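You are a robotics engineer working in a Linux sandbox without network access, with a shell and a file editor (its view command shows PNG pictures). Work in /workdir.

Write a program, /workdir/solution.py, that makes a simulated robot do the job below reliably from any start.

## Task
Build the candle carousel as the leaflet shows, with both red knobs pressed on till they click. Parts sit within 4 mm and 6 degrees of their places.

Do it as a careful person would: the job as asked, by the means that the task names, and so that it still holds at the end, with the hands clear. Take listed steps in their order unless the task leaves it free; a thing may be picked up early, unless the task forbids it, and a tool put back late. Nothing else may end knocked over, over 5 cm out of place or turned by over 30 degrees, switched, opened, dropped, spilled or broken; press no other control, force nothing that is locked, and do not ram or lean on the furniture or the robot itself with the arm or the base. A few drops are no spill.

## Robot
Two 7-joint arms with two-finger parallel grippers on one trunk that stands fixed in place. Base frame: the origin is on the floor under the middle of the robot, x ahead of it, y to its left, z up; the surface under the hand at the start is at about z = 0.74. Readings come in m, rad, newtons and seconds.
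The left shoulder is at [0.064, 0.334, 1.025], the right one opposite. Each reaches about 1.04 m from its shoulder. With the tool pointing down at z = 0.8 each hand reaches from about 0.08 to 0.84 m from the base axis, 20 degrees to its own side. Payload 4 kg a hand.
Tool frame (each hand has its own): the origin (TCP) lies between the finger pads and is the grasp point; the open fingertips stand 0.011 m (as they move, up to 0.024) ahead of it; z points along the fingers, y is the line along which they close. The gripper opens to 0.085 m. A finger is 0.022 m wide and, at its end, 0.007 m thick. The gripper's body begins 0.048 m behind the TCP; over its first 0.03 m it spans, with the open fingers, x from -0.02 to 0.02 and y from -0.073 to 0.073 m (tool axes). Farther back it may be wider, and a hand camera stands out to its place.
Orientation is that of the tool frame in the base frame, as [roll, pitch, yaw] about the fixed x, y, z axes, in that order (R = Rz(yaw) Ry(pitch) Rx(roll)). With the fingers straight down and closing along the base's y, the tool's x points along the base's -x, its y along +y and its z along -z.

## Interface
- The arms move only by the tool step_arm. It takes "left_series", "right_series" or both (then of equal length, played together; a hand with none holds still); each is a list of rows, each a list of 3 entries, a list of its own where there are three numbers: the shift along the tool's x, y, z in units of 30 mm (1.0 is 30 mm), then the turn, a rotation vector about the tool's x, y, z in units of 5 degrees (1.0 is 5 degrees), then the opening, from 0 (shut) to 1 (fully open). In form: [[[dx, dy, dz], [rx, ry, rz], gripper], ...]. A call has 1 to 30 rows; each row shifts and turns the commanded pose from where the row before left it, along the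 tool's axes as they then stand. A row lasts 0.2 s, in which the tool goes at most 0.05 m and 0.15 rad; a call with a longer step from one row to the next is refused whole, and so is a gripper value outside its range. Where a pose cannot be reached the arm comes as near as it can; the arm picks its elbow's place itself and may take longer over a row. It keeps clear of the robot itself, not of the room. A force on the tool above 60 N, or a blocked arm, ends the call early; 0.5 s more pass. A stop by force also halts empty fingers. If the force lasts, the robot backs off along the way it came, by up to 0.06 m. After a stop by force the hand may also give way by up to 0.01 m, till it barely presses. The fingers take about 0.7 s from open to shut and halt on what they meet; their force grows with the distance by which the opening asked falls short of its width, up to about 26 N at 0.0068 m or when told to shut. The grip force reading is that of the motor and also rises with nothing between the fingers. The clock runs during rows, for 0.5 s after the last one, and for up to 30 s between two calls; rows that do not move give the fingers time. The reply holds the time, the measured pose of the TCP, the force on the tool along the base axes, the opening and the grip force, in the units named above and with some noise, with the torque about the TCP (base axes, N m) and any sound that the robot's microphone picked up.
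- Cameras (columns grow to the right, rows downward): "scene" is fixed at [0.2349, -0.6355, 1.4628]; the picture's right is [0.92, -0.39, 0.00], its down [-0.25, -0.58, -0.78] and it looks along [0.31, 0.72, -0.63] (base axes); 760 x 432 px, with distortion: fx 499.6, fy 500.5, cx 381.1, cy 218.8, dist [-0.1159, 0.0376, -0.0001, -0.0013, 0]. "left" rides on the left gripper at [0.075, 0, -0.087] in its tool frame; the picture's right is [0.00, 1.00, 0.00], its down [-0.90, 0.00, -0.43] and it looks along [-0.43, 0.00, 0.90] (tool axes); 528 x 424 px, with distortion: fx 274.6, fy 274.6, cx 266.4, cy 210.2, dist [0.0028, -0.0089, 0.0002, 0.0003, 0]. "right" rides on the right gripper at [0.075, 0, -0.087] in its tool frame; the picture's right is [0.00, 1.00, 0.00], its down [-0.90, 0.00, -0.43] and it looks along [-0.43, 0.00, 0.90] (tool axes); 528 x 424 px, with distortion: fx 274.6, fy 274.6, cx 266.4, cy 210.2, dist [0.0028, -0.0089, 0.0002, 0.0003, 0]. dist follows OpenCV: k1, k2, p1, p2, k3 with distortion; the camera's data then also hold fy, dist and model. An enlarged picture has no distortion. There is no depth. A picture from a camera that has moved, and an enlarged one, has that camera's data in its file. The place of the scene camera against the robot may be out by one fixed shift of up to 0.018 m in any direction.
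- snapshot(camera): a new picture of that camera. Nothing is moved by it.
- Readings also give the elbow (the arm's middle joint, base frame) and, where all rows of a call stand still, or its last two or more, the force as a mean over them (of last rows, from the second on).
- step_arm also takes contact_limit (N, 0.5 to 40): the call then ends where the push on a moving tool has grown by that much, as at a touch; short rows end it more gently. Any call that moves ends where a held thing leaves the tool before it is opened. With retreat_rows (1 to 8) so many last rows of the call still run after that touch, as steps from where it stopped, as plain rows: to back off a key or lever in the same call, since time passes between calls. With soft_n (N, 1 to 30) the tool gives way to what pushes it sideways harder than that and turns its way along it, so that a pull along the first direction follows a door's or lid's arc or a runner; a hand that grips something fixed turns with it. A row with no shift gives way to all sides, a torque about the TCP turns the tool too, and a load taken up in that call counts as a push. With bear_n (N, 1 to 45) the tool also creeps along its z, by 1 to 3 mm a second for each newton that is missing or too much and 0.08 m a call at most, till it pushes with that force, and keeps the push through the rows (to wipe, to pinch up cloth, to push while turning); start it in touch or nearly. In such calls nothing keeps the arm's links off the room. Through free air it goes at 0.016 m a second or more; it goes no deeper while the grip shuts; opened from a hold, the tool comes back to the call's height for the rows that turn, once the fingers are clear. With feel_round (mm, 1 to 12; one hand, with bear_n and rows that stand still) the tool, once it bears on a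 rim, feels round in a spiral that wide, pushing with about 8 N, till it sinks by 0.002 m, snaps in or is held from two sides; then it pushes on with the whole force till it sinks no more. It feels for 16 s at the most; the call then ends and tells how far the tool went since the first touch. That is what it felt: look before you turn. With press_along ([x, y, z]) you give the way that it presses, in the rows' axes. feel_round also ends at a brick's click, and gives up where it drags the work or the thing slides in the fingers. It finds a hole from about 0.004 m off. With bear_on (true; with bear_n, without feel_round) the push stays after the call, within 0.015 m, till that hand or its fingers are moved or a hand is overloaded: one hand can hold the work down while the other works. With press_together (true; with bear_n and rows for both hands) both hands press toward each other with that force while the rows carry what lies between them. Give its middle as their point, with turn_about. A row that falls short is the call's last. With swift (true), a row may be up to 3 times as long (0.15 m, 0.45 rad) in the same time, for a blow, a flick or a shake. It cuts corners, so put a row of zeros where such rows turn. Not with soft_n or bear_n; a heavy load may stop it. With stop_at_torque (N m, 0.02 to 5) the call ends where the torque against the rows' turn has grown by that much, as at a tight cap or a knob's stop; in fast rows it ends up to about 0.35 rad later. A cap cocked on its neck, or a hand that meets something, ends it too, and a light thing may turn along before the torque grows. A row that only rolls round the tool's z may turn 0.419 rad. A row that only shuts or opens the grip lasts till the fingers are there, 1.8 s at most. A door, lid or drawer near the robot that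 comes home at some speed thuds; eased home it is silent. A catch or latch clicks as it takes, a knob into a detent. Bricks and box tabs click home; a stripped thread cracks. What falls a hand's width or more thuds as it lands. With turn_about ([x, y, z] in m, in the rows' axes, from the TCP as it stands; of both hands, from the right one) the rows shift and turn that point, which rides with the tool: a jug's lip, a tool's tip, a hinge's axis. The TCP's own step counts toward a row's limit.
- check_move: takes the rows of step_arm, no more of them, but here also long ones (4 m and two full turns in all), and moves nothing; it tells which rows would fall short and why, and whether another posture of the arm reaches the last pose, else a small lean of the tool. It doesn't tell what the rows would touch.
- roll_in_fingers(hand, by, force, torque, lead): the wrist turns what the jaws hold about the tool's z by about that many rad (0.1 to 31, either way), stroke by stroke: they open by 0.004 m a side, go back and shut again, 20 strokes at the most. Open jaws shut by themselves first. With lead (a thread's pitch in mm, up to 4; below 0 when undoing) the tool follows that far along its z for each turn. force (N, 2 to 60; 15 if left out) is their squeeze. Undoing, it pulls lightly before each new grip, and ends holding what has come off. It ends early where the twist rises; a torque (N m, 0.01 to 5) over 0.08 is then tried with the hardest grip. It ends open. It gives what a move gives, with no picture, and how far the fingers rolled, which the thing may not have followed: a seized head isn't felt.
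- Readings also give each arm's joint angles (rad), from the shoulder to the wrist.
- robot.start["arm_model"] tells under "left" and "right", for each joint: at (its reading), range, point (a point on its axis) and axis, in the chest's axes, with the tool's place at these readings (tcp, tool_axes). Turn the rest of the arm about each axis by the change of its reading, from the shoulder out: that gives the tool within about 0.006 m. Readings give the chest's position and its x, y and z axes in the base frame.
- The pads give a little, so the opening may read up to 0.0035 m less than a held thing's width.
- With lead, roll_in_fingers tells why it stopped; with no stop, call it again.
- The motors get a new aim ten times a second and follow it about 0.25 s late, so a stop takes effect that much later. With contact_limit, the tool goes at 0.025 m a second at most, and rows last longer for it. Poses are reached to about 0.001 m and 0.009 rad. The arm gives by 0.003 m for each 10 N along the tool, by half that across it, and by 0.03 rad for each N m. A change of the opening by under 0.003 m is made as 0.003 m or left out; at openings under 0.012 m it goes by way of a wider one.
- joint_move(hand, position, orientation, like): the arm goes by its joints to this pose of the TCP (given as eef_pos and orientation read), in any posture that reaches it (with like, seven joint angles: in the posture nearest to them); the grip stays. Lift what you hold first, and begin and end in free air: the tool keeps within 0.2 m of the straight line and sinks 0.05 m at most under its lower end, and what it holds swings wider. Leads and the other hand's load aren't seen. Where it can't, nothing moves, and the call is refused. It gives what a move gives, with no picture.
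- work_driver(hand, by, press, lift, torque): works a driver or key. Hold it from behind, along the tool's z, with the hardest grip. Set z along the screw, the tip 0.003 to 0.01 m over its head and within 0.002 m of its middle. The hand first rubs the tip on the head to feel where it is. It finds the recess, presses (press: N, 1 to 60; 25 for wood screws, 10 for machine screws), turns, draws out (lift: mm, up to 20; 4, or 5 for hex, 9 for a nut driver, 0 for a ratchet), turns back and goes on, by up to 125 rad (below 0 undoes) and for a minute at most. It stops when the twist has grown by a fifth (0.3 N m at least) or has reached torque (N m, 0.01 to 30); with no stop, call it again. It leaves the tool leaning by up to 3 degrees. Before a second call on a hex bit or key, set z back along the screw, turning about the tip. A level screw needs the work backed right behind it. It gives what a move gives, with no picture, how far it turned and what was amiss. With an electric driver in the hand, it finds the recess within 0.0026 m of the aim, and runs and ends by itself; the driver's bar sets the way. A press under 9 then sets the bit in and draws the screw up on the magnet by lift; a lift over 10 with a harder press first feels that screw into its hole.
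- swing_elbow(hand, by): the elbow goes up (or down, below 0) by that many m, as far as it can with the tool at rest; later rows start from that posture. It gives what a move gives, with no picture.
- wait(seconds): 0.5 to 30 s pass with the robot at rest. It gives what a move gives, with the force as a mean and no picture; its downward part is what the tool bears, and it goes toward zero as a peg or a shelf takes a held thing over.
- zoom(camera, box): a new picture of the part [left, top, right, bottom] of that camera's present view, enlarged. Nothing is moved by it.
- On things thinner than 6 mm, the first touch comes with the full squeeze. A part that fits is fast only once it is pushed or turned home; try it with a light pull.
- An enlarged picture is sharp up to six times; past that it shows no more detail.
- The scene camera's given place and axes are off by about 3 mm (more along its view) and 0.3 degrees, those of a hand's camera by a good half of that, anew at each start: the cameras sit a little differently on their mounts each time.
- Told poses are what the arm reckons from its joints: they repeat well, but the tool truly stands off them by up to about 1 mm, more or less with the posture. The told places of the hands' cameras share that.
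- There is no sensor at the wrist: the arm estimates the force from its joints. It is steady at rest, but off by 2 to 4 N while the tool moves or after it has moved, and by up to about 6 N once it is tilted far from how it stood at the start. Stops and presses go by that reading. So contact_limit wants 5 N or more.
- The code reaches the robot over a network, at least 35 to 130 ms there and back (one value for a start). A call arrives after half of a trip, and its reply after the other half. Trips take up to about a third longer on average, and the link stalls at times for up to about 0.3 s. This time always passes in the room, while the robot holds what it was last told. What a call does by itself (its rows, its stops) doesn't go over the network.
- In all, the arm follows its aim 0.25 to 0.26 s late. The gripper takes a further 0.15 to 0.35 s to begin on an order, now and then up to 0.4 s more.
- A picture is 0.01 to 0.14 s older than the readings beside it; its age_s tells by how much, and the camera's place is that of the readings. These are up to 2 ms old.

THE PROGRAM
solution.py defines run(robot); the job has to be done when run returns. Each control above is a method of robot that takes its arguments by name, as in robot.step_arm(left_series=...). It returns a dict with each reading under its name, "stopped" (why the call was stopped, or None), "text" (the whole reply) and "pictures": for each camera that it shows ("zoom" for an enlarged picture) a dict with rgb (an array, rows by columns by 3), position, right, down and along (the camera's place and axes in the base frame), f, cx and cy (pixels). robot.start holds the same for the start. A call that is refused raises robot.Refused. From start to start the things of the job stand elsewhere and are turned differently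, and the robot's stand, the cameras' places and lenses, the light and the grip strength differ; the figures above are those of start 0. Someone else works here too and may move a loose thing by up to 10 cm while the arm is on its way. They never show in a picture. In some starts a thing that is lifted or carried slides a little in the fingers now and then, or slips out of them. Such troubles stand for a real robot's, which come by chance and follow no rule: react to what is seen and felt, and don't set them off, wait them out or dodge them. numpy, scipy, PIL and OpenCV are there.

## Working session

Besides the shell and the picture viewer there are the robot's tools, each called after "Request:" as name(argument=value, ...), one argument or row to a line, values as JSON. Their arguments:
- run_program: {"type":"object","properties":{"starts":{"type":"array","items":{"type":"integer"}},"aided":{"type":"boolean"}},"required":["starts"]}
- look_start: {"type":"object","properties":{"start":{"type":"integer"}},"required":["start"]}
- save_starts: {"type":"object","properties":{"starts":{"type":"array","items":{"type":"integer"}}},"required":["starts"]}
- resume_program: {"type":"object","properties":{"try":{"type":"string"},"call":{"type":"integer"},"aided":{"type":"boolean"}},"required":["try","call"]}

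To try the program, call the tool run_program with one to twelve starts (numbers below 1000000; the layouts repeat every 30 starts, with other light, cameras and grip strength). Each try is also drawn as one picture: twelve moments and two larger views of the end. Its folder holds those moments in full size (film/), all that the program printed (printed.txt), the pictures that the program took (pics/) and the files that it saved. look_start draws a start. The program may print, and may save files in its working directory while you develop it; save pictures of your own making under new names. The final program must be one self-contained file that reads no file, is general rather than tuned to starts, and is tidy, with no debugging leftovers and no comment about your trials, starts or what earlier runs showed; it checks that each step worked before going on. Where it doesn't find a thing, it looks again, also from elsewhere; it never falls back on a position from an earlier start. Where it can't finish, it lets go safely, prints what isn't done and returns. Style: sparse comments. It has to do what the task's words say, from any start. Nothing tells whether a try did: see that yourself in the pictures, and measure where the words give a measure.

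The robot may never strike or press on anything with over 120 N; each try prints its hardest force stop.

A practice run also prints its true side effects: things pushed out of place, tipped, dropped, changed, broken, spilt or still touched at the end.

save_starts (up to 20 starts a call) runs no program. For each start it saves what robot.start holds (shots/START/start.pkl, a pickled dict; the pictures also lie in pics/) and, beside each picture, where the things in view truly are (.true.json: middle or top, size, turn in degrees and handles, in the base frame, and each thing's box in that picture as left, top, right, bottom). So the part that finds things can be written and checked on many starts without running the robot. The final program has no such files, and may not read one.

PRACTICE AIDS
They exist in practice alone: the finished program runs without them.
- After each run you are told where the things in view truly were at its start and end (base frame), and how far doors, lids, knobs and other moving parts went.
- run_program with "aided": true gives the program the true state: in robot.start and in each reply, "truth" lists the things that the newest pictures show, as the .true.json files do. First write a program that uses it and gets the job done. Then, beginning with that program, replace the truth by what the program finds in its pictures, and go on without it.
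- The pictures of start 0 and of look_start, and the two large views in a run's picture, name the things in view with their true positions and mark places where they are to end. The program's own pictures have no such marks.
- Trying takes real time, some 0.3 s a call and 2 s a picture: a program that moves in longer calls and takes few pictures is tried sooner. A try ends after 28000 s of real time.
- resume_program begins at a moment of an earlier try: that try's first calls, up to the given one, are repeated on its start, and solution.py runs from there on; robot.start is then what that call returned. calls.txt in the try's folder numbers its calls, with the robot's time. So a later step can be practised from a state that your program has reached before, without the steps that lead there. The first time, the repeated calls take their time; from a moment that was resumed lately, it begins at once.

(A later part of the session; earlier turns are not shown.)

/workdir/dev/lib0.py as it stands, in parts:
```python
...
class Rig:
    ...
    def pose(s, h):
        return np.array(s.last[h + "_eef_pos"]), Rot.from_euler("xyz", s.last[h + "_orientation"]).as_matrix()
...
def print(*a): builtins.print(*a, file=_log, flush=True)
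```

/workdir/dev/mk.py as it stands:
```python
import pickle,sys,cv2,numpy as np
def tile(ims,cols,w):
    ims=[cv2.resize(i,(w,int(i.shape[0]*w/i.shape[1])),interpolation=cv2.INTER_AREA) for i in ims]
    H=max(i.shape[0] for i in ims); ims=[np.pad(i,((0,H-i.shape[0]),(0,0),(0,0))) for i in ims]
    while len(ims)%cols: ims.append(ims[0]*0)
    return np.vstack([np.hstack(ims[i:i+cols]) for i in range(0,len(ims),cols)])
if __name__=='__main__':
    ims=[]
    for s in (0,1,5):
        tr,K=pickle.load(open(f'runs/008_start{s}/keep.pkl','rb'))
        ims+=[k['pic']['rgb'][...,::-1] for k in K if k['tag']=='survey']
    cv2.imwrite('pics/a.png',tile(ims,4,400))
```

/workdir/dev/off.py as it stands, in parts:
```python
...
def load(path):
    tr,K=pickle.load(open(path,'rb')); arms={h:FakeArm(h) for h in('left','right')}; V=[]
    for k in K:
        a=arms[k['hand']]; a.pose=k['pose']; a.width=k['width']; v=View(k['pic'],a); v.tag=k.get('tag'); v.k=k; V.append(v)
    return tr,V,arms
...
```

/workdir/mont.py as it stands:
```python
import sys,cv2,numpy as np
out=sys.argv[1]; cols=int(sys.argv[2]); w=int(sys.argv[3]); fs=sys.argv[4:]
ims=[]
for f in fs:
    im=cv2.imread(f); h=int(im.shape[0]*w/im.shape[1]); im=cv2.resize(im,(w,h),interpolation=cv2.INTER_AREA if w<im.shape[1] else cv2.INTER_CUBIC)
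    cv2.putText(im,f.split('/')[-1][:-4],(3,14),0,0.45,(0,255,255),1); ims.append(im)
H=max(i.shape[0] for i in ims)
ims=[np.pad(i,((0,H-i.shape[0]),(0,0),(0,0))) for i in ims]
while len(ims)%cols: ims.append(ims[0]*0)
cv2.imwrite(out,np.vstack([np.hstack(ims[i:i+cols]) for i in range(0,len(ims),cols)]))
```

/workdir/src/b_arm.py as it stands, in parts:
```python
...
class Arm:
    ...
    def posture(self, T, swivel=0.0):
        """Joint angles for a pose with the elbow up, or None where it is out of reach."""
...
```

View /workdir/start0/pics/000_scene.png

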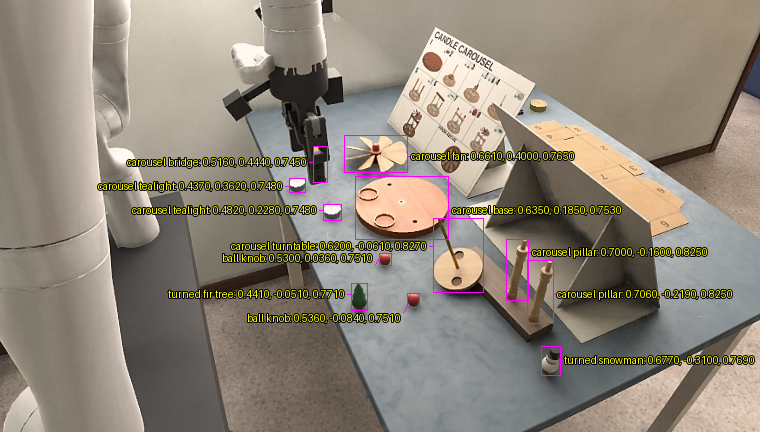

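```bash
cd /workdir && ls runs/008_start0 runs/008_start0/film runs/002_start0 runs/002_start0/pics runs/003_start2/pics runs/004_start3/pics pics | head -150; python3 - <<'E'
import pickle
tr,K=pickle.load(open('runs/008_start0/keep.pkl','rb'))
for t in tr: print(t)
print([ (k['hand'],k.get('tag'),k['pic']['rgb'].shape) for k in K])
print(K[0]['pic'].keys())
E
```

```text
pics:
a.png
b.png
m0.png
m1.png
m2.png
m3.png

runs/002_start0:
calls.txt
film
film.png
pics
printed.txt
solution.py

runs/002_start0/pics:
000_left.json
000_left.png
000_right.json
000_right.png
000_scene.json
000_scene.png
001_zoom.json
001_zoom.png
002_zoom.json
002_zoom.png
003_zoom.json
003_zoom.png
004_zoom.json
004_zoom.png
005_zoom.json
005_zoom.png
006_zoom.json
006_zoom.png

runs/003_start2/pics:
000_left.json
000_left.png
000_right.json
000_right.png
000_scene.json
000_scene.png
001_zoom.json
001_zoom.png
002_zoom.json
002_zoom.png
003_zoom.json
003_zoom.png
004_zoom.json
004_zoom.png
005_zoom.json
005_zoom.png
006_zoom.json
006_zoom.png
007_zoom.json
007_zoom.png
008_zoom.json
008_zoom.png
009_zoom.json
009_zoom.png

runs/004_start3/pics:
000_left.json
000_left.png
000_right.json
000_right.png
000_scene.json
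000_scene.png
004_zoom.json
004_zoom.png
005_zoom.json
005_zoom.png
006_zoom.json
006_zoom.png
007_zoom.json
007_zoom.png
008_zoom.json
008_zoom.png
009_zoom.json
009_zoom.png
012_zoom.json
012_zoom.png
014_zoom.json
014_zoom.png
016_zoom.json
016_zoom.png
020_zoom.json
020_zoom.png
022_zoom.json
022_zoom.png
023_zoom.json
023_zoom.png
024_zoom.json
024_zoom.png
025_zoom.json
025_zoom.png
026_zoom.json
026_zoom.png

runs/008_start0:
calls.txt
film
film.png
keep.pkl
log.txt
pics
printed.txt
solution.py

runs/008_start0/film:
00_0s.png
01_12s.png
02_18s.png
03_30s.png
04_45s.png
05_59s.png
06_66s.png
07_78s.png
08_93s.png
09_105s.png
10_112s.png
11_121s.png
{'name': 'carousel base', 'centre': [0.635, 0.185, 0.753], 'size': [0.212, 0.212, 0.026], 'yaw': -92.0, 'tilt': 0, 'foot_top_z': [0.74, 0.766]}
{'name': 'carousel turntable', 'centre': [0.62, -0.061, 0.827], 'size': [0.096, 0.096, 0.184], 'yaw': 144.0, 'tilt': 21, 'foot_top_z': [0.716, 0.938]}
{'name': 'turned fir tree', 'centre': [0.441, -0.051, 0.771], 'size': [0.029, 0.029, 0.062], 'yaw': -47.0, 'tilt': 0, 'foot_top_z': [0.74, 0.802]}
{'name': 'turned snowman', 'centre': [0.677, -0.31, 0.769], 'size': [0.027, 0.027, 0.058], 'yaw': 102.0, 'tilt': 0, 'foot_top_z': [0.74, 0.798]}
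{'name': 'carousel pillar', 'centre': [0.7, -0.16, 0.825], 'size': [0.019, 0.019, 0.153], 'yaw': -84.0, 'tilt': 0, 'foot_top_z': [0.749, 0.901]}
{'name': 'carousel pillar', 'centre': [0.706, -0.219, 0.825], 'size': [0.019, 0.019, 0.153], 'yaw': -84.0, 'tilt': 0, 'foot_top_z': [0.749, 0.901]}
{'name': 'carousel bridge', 'centre': [0.516, 0.444, 0.745], 'size': [0.175, 0.032, 0.01], 'yaw': -101.0, 'tilt': 0, 'foot_top_z': [0.74, 0.75]}
{'name': 'carousel fan', 'centre': [0.661, 0.4, 0.765], 'size': [0.17, 0.17, 0.05], 'yaw': -90.0, 'tilt': 0, 'foot_top_z': [0.74, 0.79]}
{'name': 'carousel tealight', 'centre': [0.482, 0.228, 0.748], 'size': [0.038, 0.038, 0.016], 'yaw': 108.0, 'tilt': 0, 'foot_top_z': [0.74, 0.756]}
{'name': 'carousel tealight', 'centre': [0.437, 0.362, 0.748], 'size': [0.038, 0.038, 0.016], 'yaw': 79.0, 'tilt': 0, 'foot_top_z': [0.74, 0.756]}
{'name': 'ball knob', 'centre': [0.536, -0.084, 0.751], 'size': [0.022, 0.022, 0.022], 'yaw': 133.0, 'tilt': 0, 'foot_top_z': [0.74, 0.762]}
{'name': 'ball knob', 'centre': [0.53, 0.036, 0.751], 'size': [0.022, 0.022, 0.022], 'yaw': -23.0, 'tilt': 0, 'foot_top_z': [0.74, 0.762]}
[('left', 'survey', (425, 528, 3)), ('left', 'tile', (425, 528, 3)), ('left', 'tile', (425, 528, 3)), ('left', 'survey', (425, 528, 3)), ('left', 'tile', (425, 528, 3)), ('left', 'tile', (425, 528, 3)), ('left', 'base', (425, 528, 3)), ('left', 'base', (425, 528, 3)), ('left', 'base', (425, 528, 3)), ('left', 'base', (425, 528, 3)), ('left', 'base', (425, 528, 3)), ('left', 'base', (425, 528, 3)), ('left', 'base', (425, 528, 3)), ('left', 'base', (425, 528, 3)), ('left', 'base', (425, 528, 3)), ('left', 'base', (425, 528, 3)), ('left', 'carousel bridge', (425, 528, 3)), ('left', 'carousel fan', (425, 528, 3)), ('left', 'carousel tealight', (425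, 528, 3)), ('left', 'carousel tealight', (425, 528, 3)), ('right', 'survey', (425, 528, 3)), ('right', 'tile', (425, 528, 3)), ('right', 'tile', (425, 528, 3)), ('right', 'survey', (425, 528, 3)), ('right', 'tile', (425, 528, 3)), ('right', 'tile', (425, 528, 3)), ('right', 'base', (425, 528, 3)), ('right', 'base', (425, 528, 3)), ('right', 'base', (425, 528, 3)), ('right', 'base', (425, 528, 3)), ('right', 'base', (425, 528, 3)), ('right', 'base', (425, 528, 3)), ('right', 'base', (425, 528, 3)), ('right', 'base', (425, 528, 3)), ('right', 'base', (425, 528, 3)), ('right', 'base', (425, 528, 3)), ('right', 'carousel turntable', (425, 528, 3)), ('right', 'turned fir tree', (425, 528, 3)), ('right', 'turned snowman', (425, 528, 3)), ('right', 'carousel pillar', (425, 528, 3)), ('right', 'carousel pillar', (425, 528, 3)), ('right', 'ball knob', (425, 528, 3)), ('right', 'ball knob', (425, 528, 3))]
dict_keys(['position', 'right', 'down', 'along', 'f', 'cx', 'cy', 'age_s', 'rgb'])
```

```bash
cd /workdir && python3 mont.py pics/a.png 3 520 runs/003_start2/pics/00[1-9]_zoom.png && cat > dev/o2.py <<'E'
from off import *
ims=[]
for s in (0,1,5):
    tr,V,arms=load(f'/workdir/runs/008_start{s}/keep.pkl')
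    ims+=[v.rgb[...,::-1] for v in V if v.tag not in('survey','tile','base')]
cv2.imwrite('/workdir/pics/b.png',tile(ims,7,270))
E
cd dev && python3 o2.py
```

```text
(no output)
```

View /workdir/pics/a.png

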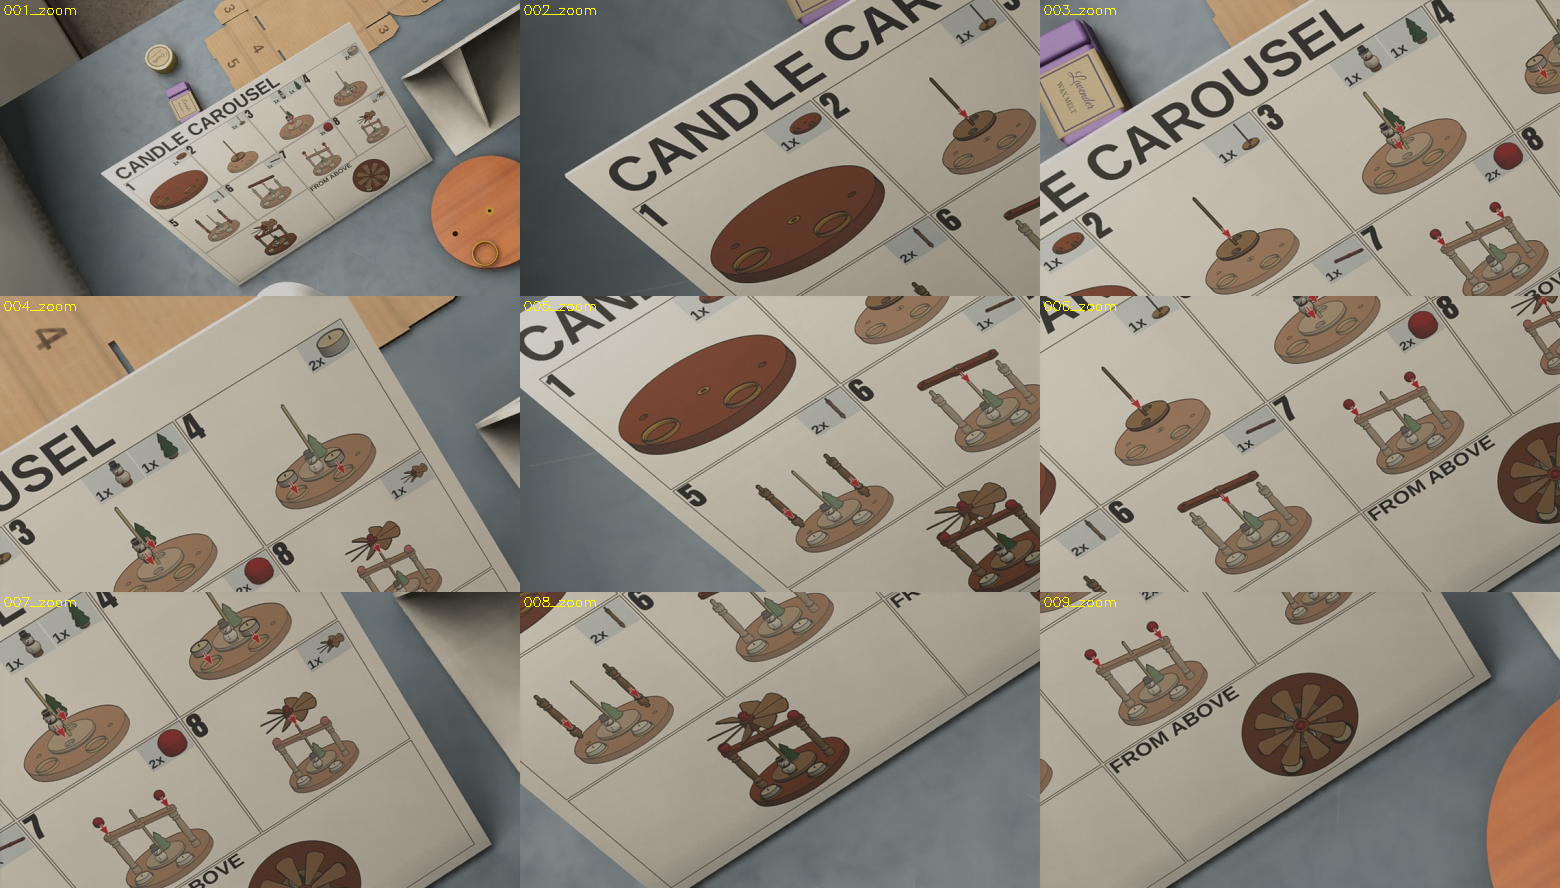

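View /workdir/pics/b.png

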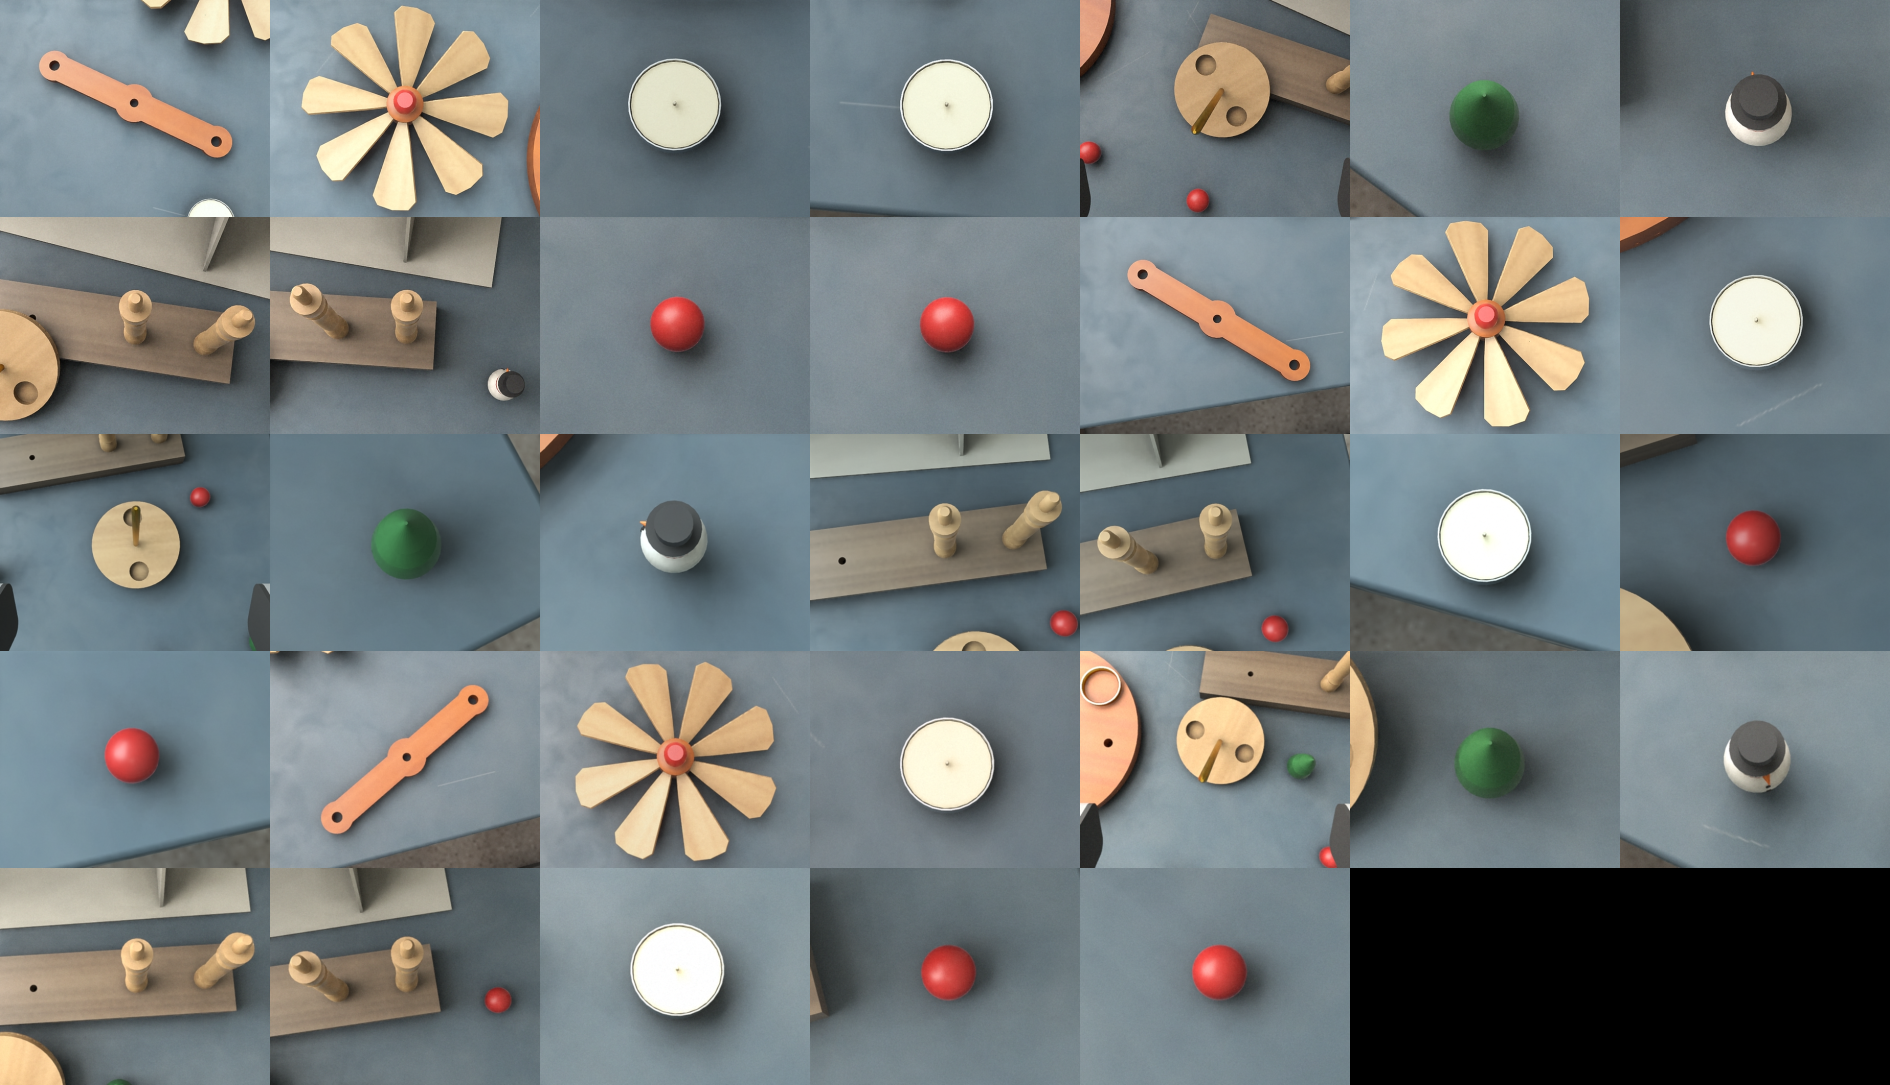

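```bash
cd /workdir && python3 dev/mk.py && cat > dev/o3.py <<'E'
from off import *
tr,K=pickle.load(open('/workdir/runs/006_start3/keep.pkl','rb')) if 0 else (None,pickle.load(open('/workdir/runs/006_start3/keep.pkl','rb')))
print(type(K), len(K))
try:
    for k in K: print({a:(b if not hasattr(b,'shape') and not isinstance(b,dict) else type(b)) for a,b in k.items()})
except Exception as e: print(e, [type(x) for x in K])
E
cd dev; python3 o3.py | head -40; cat t3.py; cd ..; python3 mont.py pics/b.png 6 310 runs/006_start3/pics/*zoom.png
```

```text
<class 'dict'> 29
'str' object has no attribute 'items' [<class 'str'>, <class 'str'>, <class 'str'>, <class 'str'>, <class 'str'>, <class 'str'>, <class 'str'>, <class 'str'>, <class 'str'>, <class 'str'>, <class 'str'>, <class 'str'>, <class 'str'>, <class 'str'>, <class 'str'>, <class 'str'>, <class 'str'>, <class 'str'>, <class 'str'>, <class 'str'>, <class 'str'>, <class 'str'>, <class 'str'>, <class 'str'>, <class 'str'>, <class 'str'>, <class 'str'>, <class 'str'>, <class 'str'>]
import pickle
def run(robot):
    g = Rig(robot)
    T = {}
    for t in robot.start["truth"]: T.setdefault(t["name"], []).append(np.array(t["centre"]))
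    H = np.radians(64.5)
    S = np.array([0.56, -0.1, 0.98])
    Rr = down(-0.0)
    keep = {}
    def shot(name, h, P, half):
        o = "left" if h == "right" else "right"
        keep[name] = (g.zoom_at(h, P, half)["pictures"]["zoom"], g.pose(o), g.last[o + "_width"])
    g.go("right", S, Rr)
    Y = -np.radians(55)
    jm(g, "left", *g.aim("left", S + [0, 0, 0.08], 0.45, Y, H))
    for yaw, w in ((Y + np.pi / 2, 0.085), (Y, 0.085), (Y, 0.04), (Y, 0.02), (Y, 0.0), (Y - np.pi / 2, 0.0)):
        jm(g, "right", S, down(yaw)); g.jaws("right", w)
        shot("hand_%d_%d_big" % (np.degrees(yaw - Y), w * 1000), "left", S + [0, 0, 0.12], 0.17)
        shot("hand_%d_%d" % (np.degrees(yaw - Y), w * 1000), "left", S + [0, 0, 0.045], 0.08)
        keep["own_%d" % (w * 1000)] = (robot.snapshot(camera="right")["pictures"]["right"], g.pose("right"), g.last["right_width"])
    jm(g, "right", S, Rr)
    F = np.array([0.56, -0.1, 0.95])
    for name, i, zg, w in (("turned snowman", 0, 0.783, 0.05), ("turned fir tree", 0, 0.772, 0.05), ("ball knob", 0, 0.765, 0.05), ("carousel tealight", 1, 0.765, 0.06), ("carousel pillar", 0, 0.885, 0.04), ("carousel turntable", 0, 0.91, 0.04)):
        c = T[name][i]
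        g.jaws("right", w)
        g.go("right", [c[0], c[1], 1.0], Rr)
        g.go("right", [c[0], c[1], zg + 0.03], Rr)
        g.go("right", [c[0], c[1], zg], Rr, contact_limit=8)
        g.jaws("right", 0.0)
        g.go("right", [c[0], c[1], zg + 0.03], Rr, step=0.01)
        g.go("right", [c[0], c[1], 1.0], Rr)
        foot = {"carousel pillar": 0.749, "carousel turntable": 0.749}.get(name, 0.74)
        big = zg > 0.8
        g.go("right", F + [0, 0, zg - foot], down(Y))
        for k, (dz, half) in enumerate(((0.09, 0.11), (0.02, 0.045), (0.075, 0.045), (0.13, 0.045)) if big else ((0.025, 0.04),)):
            g.go("left", *g.aim("left", F + [0, 0, dz], 0.3 if half > 0.1 else 0.26, Y, H))
            shot(name.split()[-1] + str(k), "left", F + [0, 0, dz], half)
        if name == "ball knob":
            g.go("right", F + [0, 0, zg - foot], down(Y, -0.9))
            shot("knob_under", "left", F + [0, 0, dz], half)
        g.go("right", [c[0], c[1], 1.0], Rr)
        g.go("right", [c[0], c[1], zg + 0.03], Rr)
        g.go("right", [c[0], c[1], zg], Rr, contact_limit=8)
        g.jaws("right", w)
        g.go("right", [c[0], c[1], 1.0], Rr)
    pickle.dump(keep, open("keep.pkl", "wb"))
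```

View /workdir/pics/a.png

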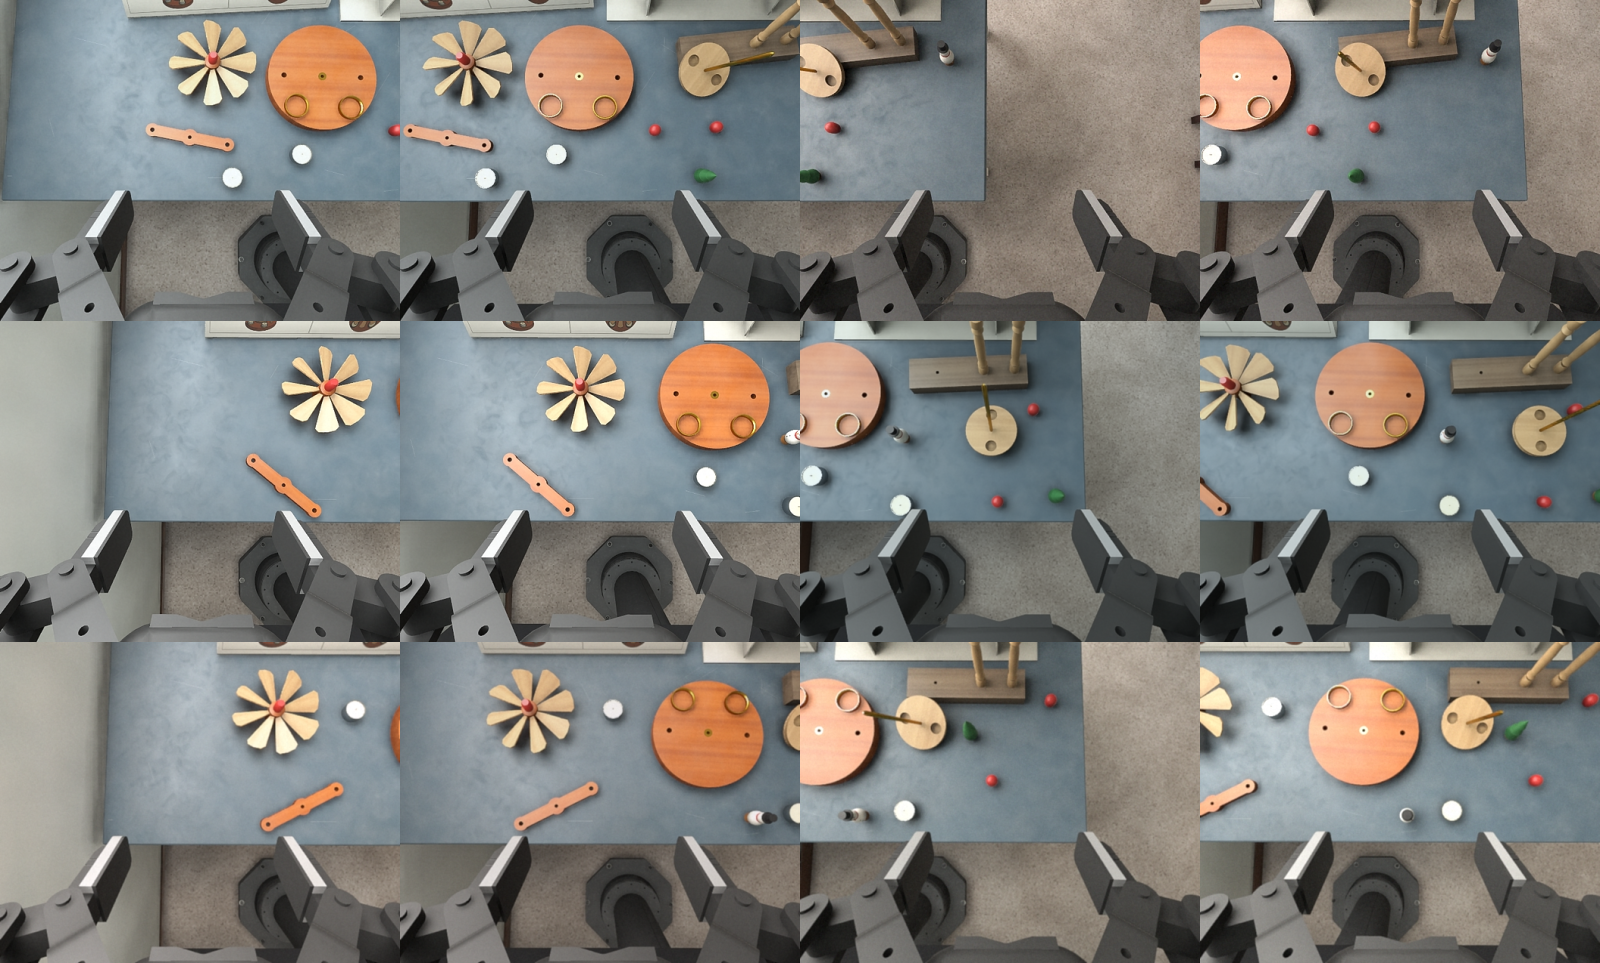

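View /workdir/pics/b.png

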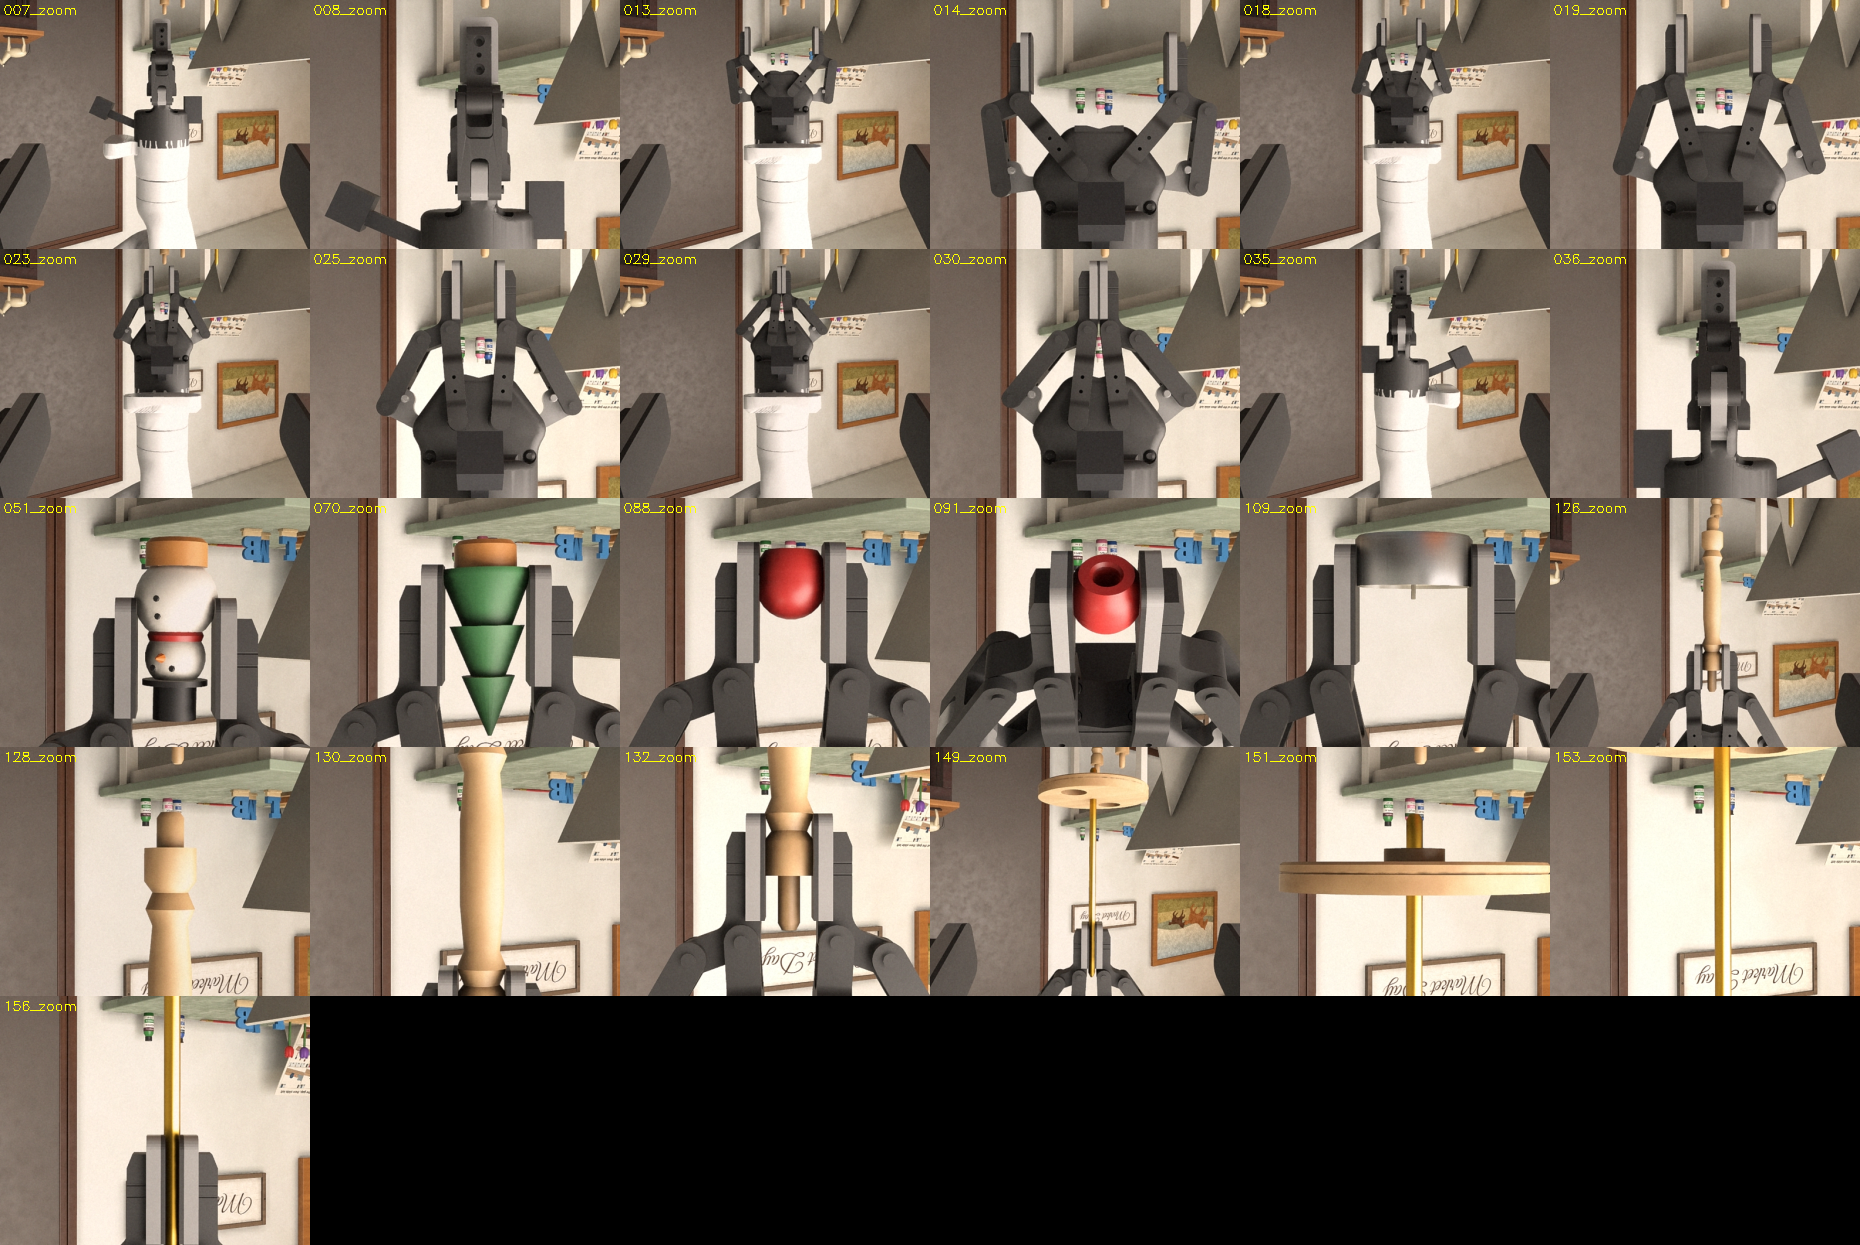

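```bash
cd /workdir && cat > dev/o4.py <<'E'
from off import *
import json
class R: pass
for s in range(20):
    r=R(); r.start=pickle.load(open(f'/workdir/shots/{s}/start.pkl','rb'))
    out=[]
    for h in('left','right'):
        a=Arm(r,h); q=a.posture(a.pose)
        out.append(f"{a.pose[:3,3]} q2 {a.joints[1]:.2f} q7 {a.joints[6]:.2f} d {abs(q-a.joints).max():.2f}")
    T={}
    for f in glob.glob(f'/workdir/shots/{s}/pics/*.true.json'):
        d=json.load(open(f)); d=d if isinstance(d,list) else d.get('things',d)
        for t in d: T[t['name']+str(t['centre'])]=t
    print(s,*out, r.start['chest position'])
    print('    ',[(t['name'][:9],t['centre'],t['size'],t['yaw']) for t in T.values() if 'leaflet' in t['name'] or 'table'==t['name']])
print(sorted(set(t['name'] for t in T.values())))
E
cd dev; python3 o4.py
```

```text
0 [0.49 0.33 1.08] q2 0.42 q7 -2.74 d 1.17 [ 0.37 -0.05  1.08] q2 0.27 q7 2.38 d 0.12 [-0.0002, 0.0, 1.0249]
     []
1 [0.51 0.19 0.98] q2 0.51 q7 2.59 d 0.60 [ 0.45 -0.31  1.07] q2 0.60 q7 2.47 d 1.54 [0.0001, -0.0, 1.0249]
     [('carousel ', [0.866, 0.206, 0.873], [0.42, 0.193, 0.265], -90.0)]
2 [0.48 0.41 1.02] q2 0.49 q7 -2.48 d 1.22 [ 0.53 -0.11  1.03] q2 0.58 q7 2.50 d 0.53 [0.0001, -0.0002, 1.0247]
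     [('box leafl', [0.861, -0.08, 0.873], [0.42, 0.193, 0.265], 90.0), ('carousel ', [0.879, 0.38, 0.873], [0.42, 0.193, 0.265], -90.0)]
3 [0.5  0.21 1.01] q2 0.49 q7 2.57 d 0.74 [ 0.43 -0.17  1.06] q2 0.31 q7 2.51 d 0.78 [-0.0002, 0.0002, 1.0248]
     [('carousel ', [0.887, 0.323, 0.873], [0.42, 0.193, 0.265], -89.0)]
4 [0.49 0.39 1.02] q2 0.54 q7 -2.48 d 1.26 [ 0.53 -0.12  0.99] q2 0.60 q7 2.46 d 0.63 [-0.0002, -0.0001, 1.0249]
     [('box leafl', [0.861, -0.13, 0.873], [0.42, 0.193, 0.265], 90.0), ('carousel ', [0.874, 0.349, 0.873], [0.42, 0.193, 0.265], -91.0)]
5 [0.44 0.13 1.08] q2 0.33 q7 2.51 d 0.52 [ 0.45 -0.31  1.06] q2 0.61 q7 2.44 d 1.52 [-0.0, 0.0, 1.0248]
     []
6 [0.49 0.23 1.  ] q2 0.42 q7 2.69 d 0.61 [ 0.48 -0.25  1.04] q2 0.58 q7 2.44 d 1.26 [0.0001, 0.0001, 1.025]
     [('carousel ', [0.888, 0.264, 0.873], [0.42, 0.193, 0.265], -91.0)]
7 [0.52 0.15 1.02] q2 0.55 q7 2.51 d 0.65 [ 0.49 -0.23  1.05] q2 0.51 q7 2.52 d 1.04 [-0.0001, -0.0001, 1.0248]
     [('carousel ', [0.879, 0.209, 0.873], [0.42, 0.193, 0.265], -89.0), ('box leafl', [0.861, -0.28, 0.873], [0.42, 0.193, 0.265], 90.0)]
8 [0.57 0.51 1.  ] q2 0.69 q7 -2.43 d 0.88 [ 0.53 -0.12  1.  ] q2 0.61 q7 2.46 d 0.62 [0.0001, 0.0002, 1.0248]
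     [('box leafl', [0.861, -0.13, 0.873], [0.42, 0.193, 0.265], 90.0), ('carousel ', [0.889, 0.323, 0.873], [0.42, 0.193, 0.265], -91.0)]
9 [0.53 0.13 1.01] q2 0.59 q7 2.47 d 0.62 [ 0.48 -0.32  1.06] q2 0.57 q7 2.59 d 1.33 [0.0002, -0.0001, 1.0247]
     [('carousel ', [0.877, 0.199, 0.873], [0.42, 0.193, 0.265], -90.0)]
10 [0.52 0.16 1.04] q2 0.52 q7 2.53 d 0.68 [ 0.5  -0.2   1.02] q2 0.54 q7 2.49 d 0.93 [0.0001, 0.0, 1.025]
     [('box leafl', [0.861, -0.18, 0.873], [0.42, 0.193, 0.265], 90.0), ('carousel ', [0.873, 0.259, 0.873], [0.42, 0.193, 0.265], -92.0)]
11 [0.49 0.23 0.99] q2 0.53 q7 2.52 d 0.91 [ 0.48 -0.26  1.04] q2 0.64 q7 2.38 d 1.38 [0.0, 0.0, 1.0246]
     [('carousel ', [0.879, 0.28, 0.873], [0.42, 0.193, 0.265], -90.0)]
12 [0.5  0.22 1.06] q2 0.40 q7 2.71 d 0.57 [ 0.43 -0.15  1.06] q2 0.33 q7 2.50 d 0.68 [-0.0001, -0.0, 1.0248]
     [('carousel ', [0.879, 0.291, 0.873], [0.42, 0.193, 0.265], -89.0)]
13 [0.45 0.31 1.08] q2 0.22 q7 2.98 d 0.48 [ 0.54 -0.08  1.  ] q2 0.64 q7 2.43 d 0.56 [0.0, -0.0, 1.0249]
     [('box leafl', [0.861, -0.13, 0.873], [0.42, 0.193, 0.265], 90.0)]
14 [0.43 0.15 1.07] q2 0.31 q7 2.52 d 0.63 [ 0.55 -0.34  0.99] q2 0.67 q7 2.68 d 5.81 [0.0001, -0.0001, 1.0247]
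     [('box leafl', [0.861, -0.23, 0.873], [0.42, 0.193, 0.265], 90.0)]
15 [0.46 0.29 1.03] q2 0.50 q7 2.56 d 1.22 [ 0.52 -0.15  1.  ] q2 0.58 q7 2.47 d 0.71 [-0.0001, -0.0001, 1.0249]
     [('box leafl', [0.861, -0.08, 0.873], [0.42, 0.193, 0.265], 90.0)]
16 [0.54 0.26 1.  ] q2 0.77 q7 2.40 d 1.26 [ 0.44 -0.14  1.04] q2 0.36 q7 2.46 d 0.66 [0.0, 0.0002, 1.0247]
     [('carousel ', [0.879, 0.185, 0.873], [0.42, 0.193, 0.265], -91.0)]
17 [0.51 0.18 1.04] q2 0.63 q7 2.37 d 1.10 [ 0.47 -0.27  1.07] q2 0.57 q7 2.46 d 1.35 [-0.0, 0.0001, 1.0249]
     []
18 [0.5  0.22 0.98] q2 0.46 q7 2.65 d 0.61 [ 0.47 -0.27  1.06] q2 0.58 q7 2.45 d 1.34 [-0.0, 0.0001, 1.0248]
     [('carousel ', [0.884, 0.228, 0.873], [0.42, 0.193, 0.265], -92.0)]
19 [0.5  0.22 1.03] q2 0.47 q7 2.58 d 0.83 [ 0.44 -0.14  1.09] q2 0.33 q7 2.50 d 0.59 [0.0, 0.0001, 1.0249]
     [('carousel ', [0.887, 0.268, 0.873], [0.42, 0.193, 0.265], -90.0)]
['ball knob', 'carousel base', 'carousel bridge', 'carousel fan', 'carousel leaflet', 'carousel pillar', 'carousel tealight', 'carousel turntable', 'spindle block', 'turned fir tree', 'turned snowman']
```

```bash
cd /workdir && cut -c1-230 runs/008_start1/log.txt; cat runs/008_start1/calls.txt | head -20; cat runs/008_start1/printed.txt | head
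```

```text
left [-0.089  0.506 -0.602  1.499  0.297  1.227  2.587] [ 0.2983  0.4342 -0.      1.5141 -0.0003  1.1922  2.843 ] [-0.0555  0.1369  0.      1.6983 -0.      1.3064  1.6263] [ 2.7279  0.1315  3.1416  2.1783 -0.3446  0.6372  0.6442]
None [-0.524 -0.129 -0.091  2.176 -0.372  0.644  0.679] (0.0008124038404636159, 0.0036149883351990503) (0.0002151881871394368, 0.000746724607772855)
right [-0.857  0.599 -1.538  1.548  0.597  1.569  2.466] [ 0.0457  0.1847 -0.      1.5753 -0.0016  1.3816  3.0946] [-0.0555  0.1369  0.      1.6983 -0.      1.3064  1.6263] [ 2.7279  0.1315 -3.1416  2.1783 -0.3446  0.6372  0.6442]
None [-1.508 -0.206 -0.883  2.157 -0.665  0.771  1.005] (0.0005477225575051058, 0.001521403314032225) (0.00016009562668202064, 0.0007817150857418524)
left 180 -25 [ 0.6155 -0.0605  0.98  ] None [-2.262 -0.695 -2.55   1.25  -0.543  0.894  0.387] [ 0.6127  0.6389  0.      1.2627 -0.      0.8036  0.    ] (0.0009244981598396163, 0.00458563677698008)
left 130 -10 [ 0.6165 -0.0836  0.98  ] None [-2.473 -0.979 -2.615  0.552 -0.588  1.585  1.075] [ 0.5779  0.9627  0.      0.5451 -0.1374  1.5261  0.9062] (0.001212908278688606, 0.003822358237198086)
left 90 0 [ 0.5687 -0.0988  0.98  ] None [-2.368 -1.014 -2.599  0.456 -0.461  1.726  1.644] [0.7004 0.9962 0.     0.4591 0.     1.6863 1.4831] (0.0008281169031892291, 0.0015638740094231448)
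left 30 25 [ 0.5052 -0.065   0.98  ] None [-1.979 -0.567 -2.602  1.461 -0.03   0.826  2.505] [0.8835 0.5215 0.     1.4729 0.4044 0.873  2.1279] (0.0007578140033482814, 0.004609428422592594)
left 90 0 [ 0.5687 -0.0988  0.98  ] None [-2.368 -1.012 -2.608  0.461 -0.45   1.719  1.641] [0.7004 0.9962 0.     0.4591 0.     1.6863 1.4831] (0.0005376692987981696, 0.004140512096039408)
left 180 -25 [ 0.6155 -0.0605  0.98  ] None [-2.154 -0.754 -2.306  1.248 -0.763  0.972  0.513] [ 0.6127  0.6389  0.      1.2627 -0.      0.8036  0.    ] (0.0005278382432335874, 0.004070415639630082)
left -90 0 [ 0.6357 -0.0034  0.98  ] None [-2.471 -1.079 -2.112  0.435 -0.888  1.812 -1.246] [ 0.525   0.9962  0.      0.4591  0.      1.6863 -1.4831] (0.0009063660886447246, 0.0032759478102706388)
left -30 25 [0.5824 0.0449 0.98  ] None [-2.239 -0.756 -2.009  1.447 -1.133  1.319 -1.648] [ 0.3419  0.5215 -0.      1.4729 -0.4044  0.873  -2.1279] (0.0003604277504618308, 0.006267333473479583)
left -90 0 [ 0.6357 -0.0034  0.98  ] None [-2.468 -1.072 -2.115  0.447 -0.88   1.805 -1.243] [ 0.525   0.9962  0.      0.4591  0.      1.6863 -1.4831] (0.000654035625270073, 0.004141803398641682)
left 180 -25 [ 0.6155 -0.0605  0.98  ] None [-2.157 -0.757 -2.311  1.241 -0.752  0.977  0.504] [ 0.6127  0.6389  0.      1.2627 -0.      0.8036  0.    ] (0.0005878532068096427, 0.002767455092497077)
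right 180 -25 [ 0.6127 -0.0885  0.98  ] None [-2.145 -0.686 -2.049  1.536 -0.915  0.955  0.709] [ 0.412   0.4703 -0.      1.5603  0.      0.6747  0.    ] (0.0004275716882086556, 0.003575787272587247)
right 230 -10 [ 0.6458 -0.0541  0.98  ] None [-2.505 -0.89  -2.299  0.871 -0.784  1.522  1.257] [ 0.3746  0.7963 -0.      0.8834 -0.1408  1.3561  0.9328] (0.0007911178985860352, 0.00421693161193133)
right -90 0 [ 0.6157 -0.0236  0.98  ] None [-2.442 -0.934 -2.368  0.721 -0.597  1.637  1.763] [ 0.504   0.8658 -0.      0.7299 -0.      1.5459  1.4788] (0.00034755479780445664, 0.0016115913076026169)
right -30 25 [ 0.5055 -0.062   0.98  ] None [-1.89  -0.476 -2.304  1.705 -0.133  0.745  2.573] [0.7308 0.3678 0.     1.7262 0.4551 0.8002 2.0198] (0.0007243705875451163, 0.001956652675850667)
right -90 0 [ 0.6157 -0.0236  0.98  ] None [-2.44  -0.934 -2.36   0.719 -0.604  1.641  1.768] [ 0.504   0.8658 -0.      0.7299 -0.      1.5459  1.4788] (0.00044410604859520094, 0.0027536460990514565)
right 180 -25 [ 0.6127 -0.0885  0.98  ] None [-2.131 -0.698 -2.018  1.538 -0.932  0.969  0.719] [ 0.412   0.4703 -0.      1.5603  0.      0.6747  0.    ] (0.0005910243152561685, 0.003018628299943048)
right 90 0 [ 0.6623 -0.1304  0.98  ] None [-2.534 -1.052 -1.868  0.707 -1.016  1.784 -1.079] [ 0.32    0.8658 -0.      0.7299 -0.      1.5459 -1.4788] (0.000529602841207818, 0.0013035278858004398)
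right 30 25 [ 0.5593 -0.1852  0.98  ] None [-2.267 -0.789 -1.672  1.7   -1.234  1.454 -1.433] [ 0.0932  0.3678 -0.      1.7262 -0.4551  0.8002 -2.0198] (0.0009125032181121053, 0.005407867574163996)
right 90 0 [ 0.6623 -0.1304  0.98  ] None [-2.536 -1.051 -1.876  0.709 -1.007  1.782 -1.075] [ 0.32    0.8658 -0.      0.7299 -0.      1.5459 -1.4788] (0.0005734726616331397, 0.0024327813335393743)
right 180 -25 [ 0.6127 -0.0885  0.98  ] None [-2.135 -0.691 -2.028  1.545 -0.932  0.958  0.728] [ 0.412   0.4703 -0.      1.5603  0.      0.6747  0.    ] (0.0007051752022692958, 0.0038814180601567483)
1 5.8 s step_arm
2 11.5 s step_arm
3 12.7 s step_arm
4 12.7 s zoom
5 12.7 s zoom
6 12.8 s zoom
7 16.0 s step_arm
8 16.0 s zoom
9 16.1 s zoom
10 16.1 s zoom
11 19.1 s step_arm
12 19.1 s zoom
13 21.9 s step_arm
14 21.9 s zoom
15 24.5 s step_arm
16 24.5 s zoom
17 27.7 s step_arm
18 27.7 s zoom
19 30.9 s step_arm
20 30.9 s zoom
```

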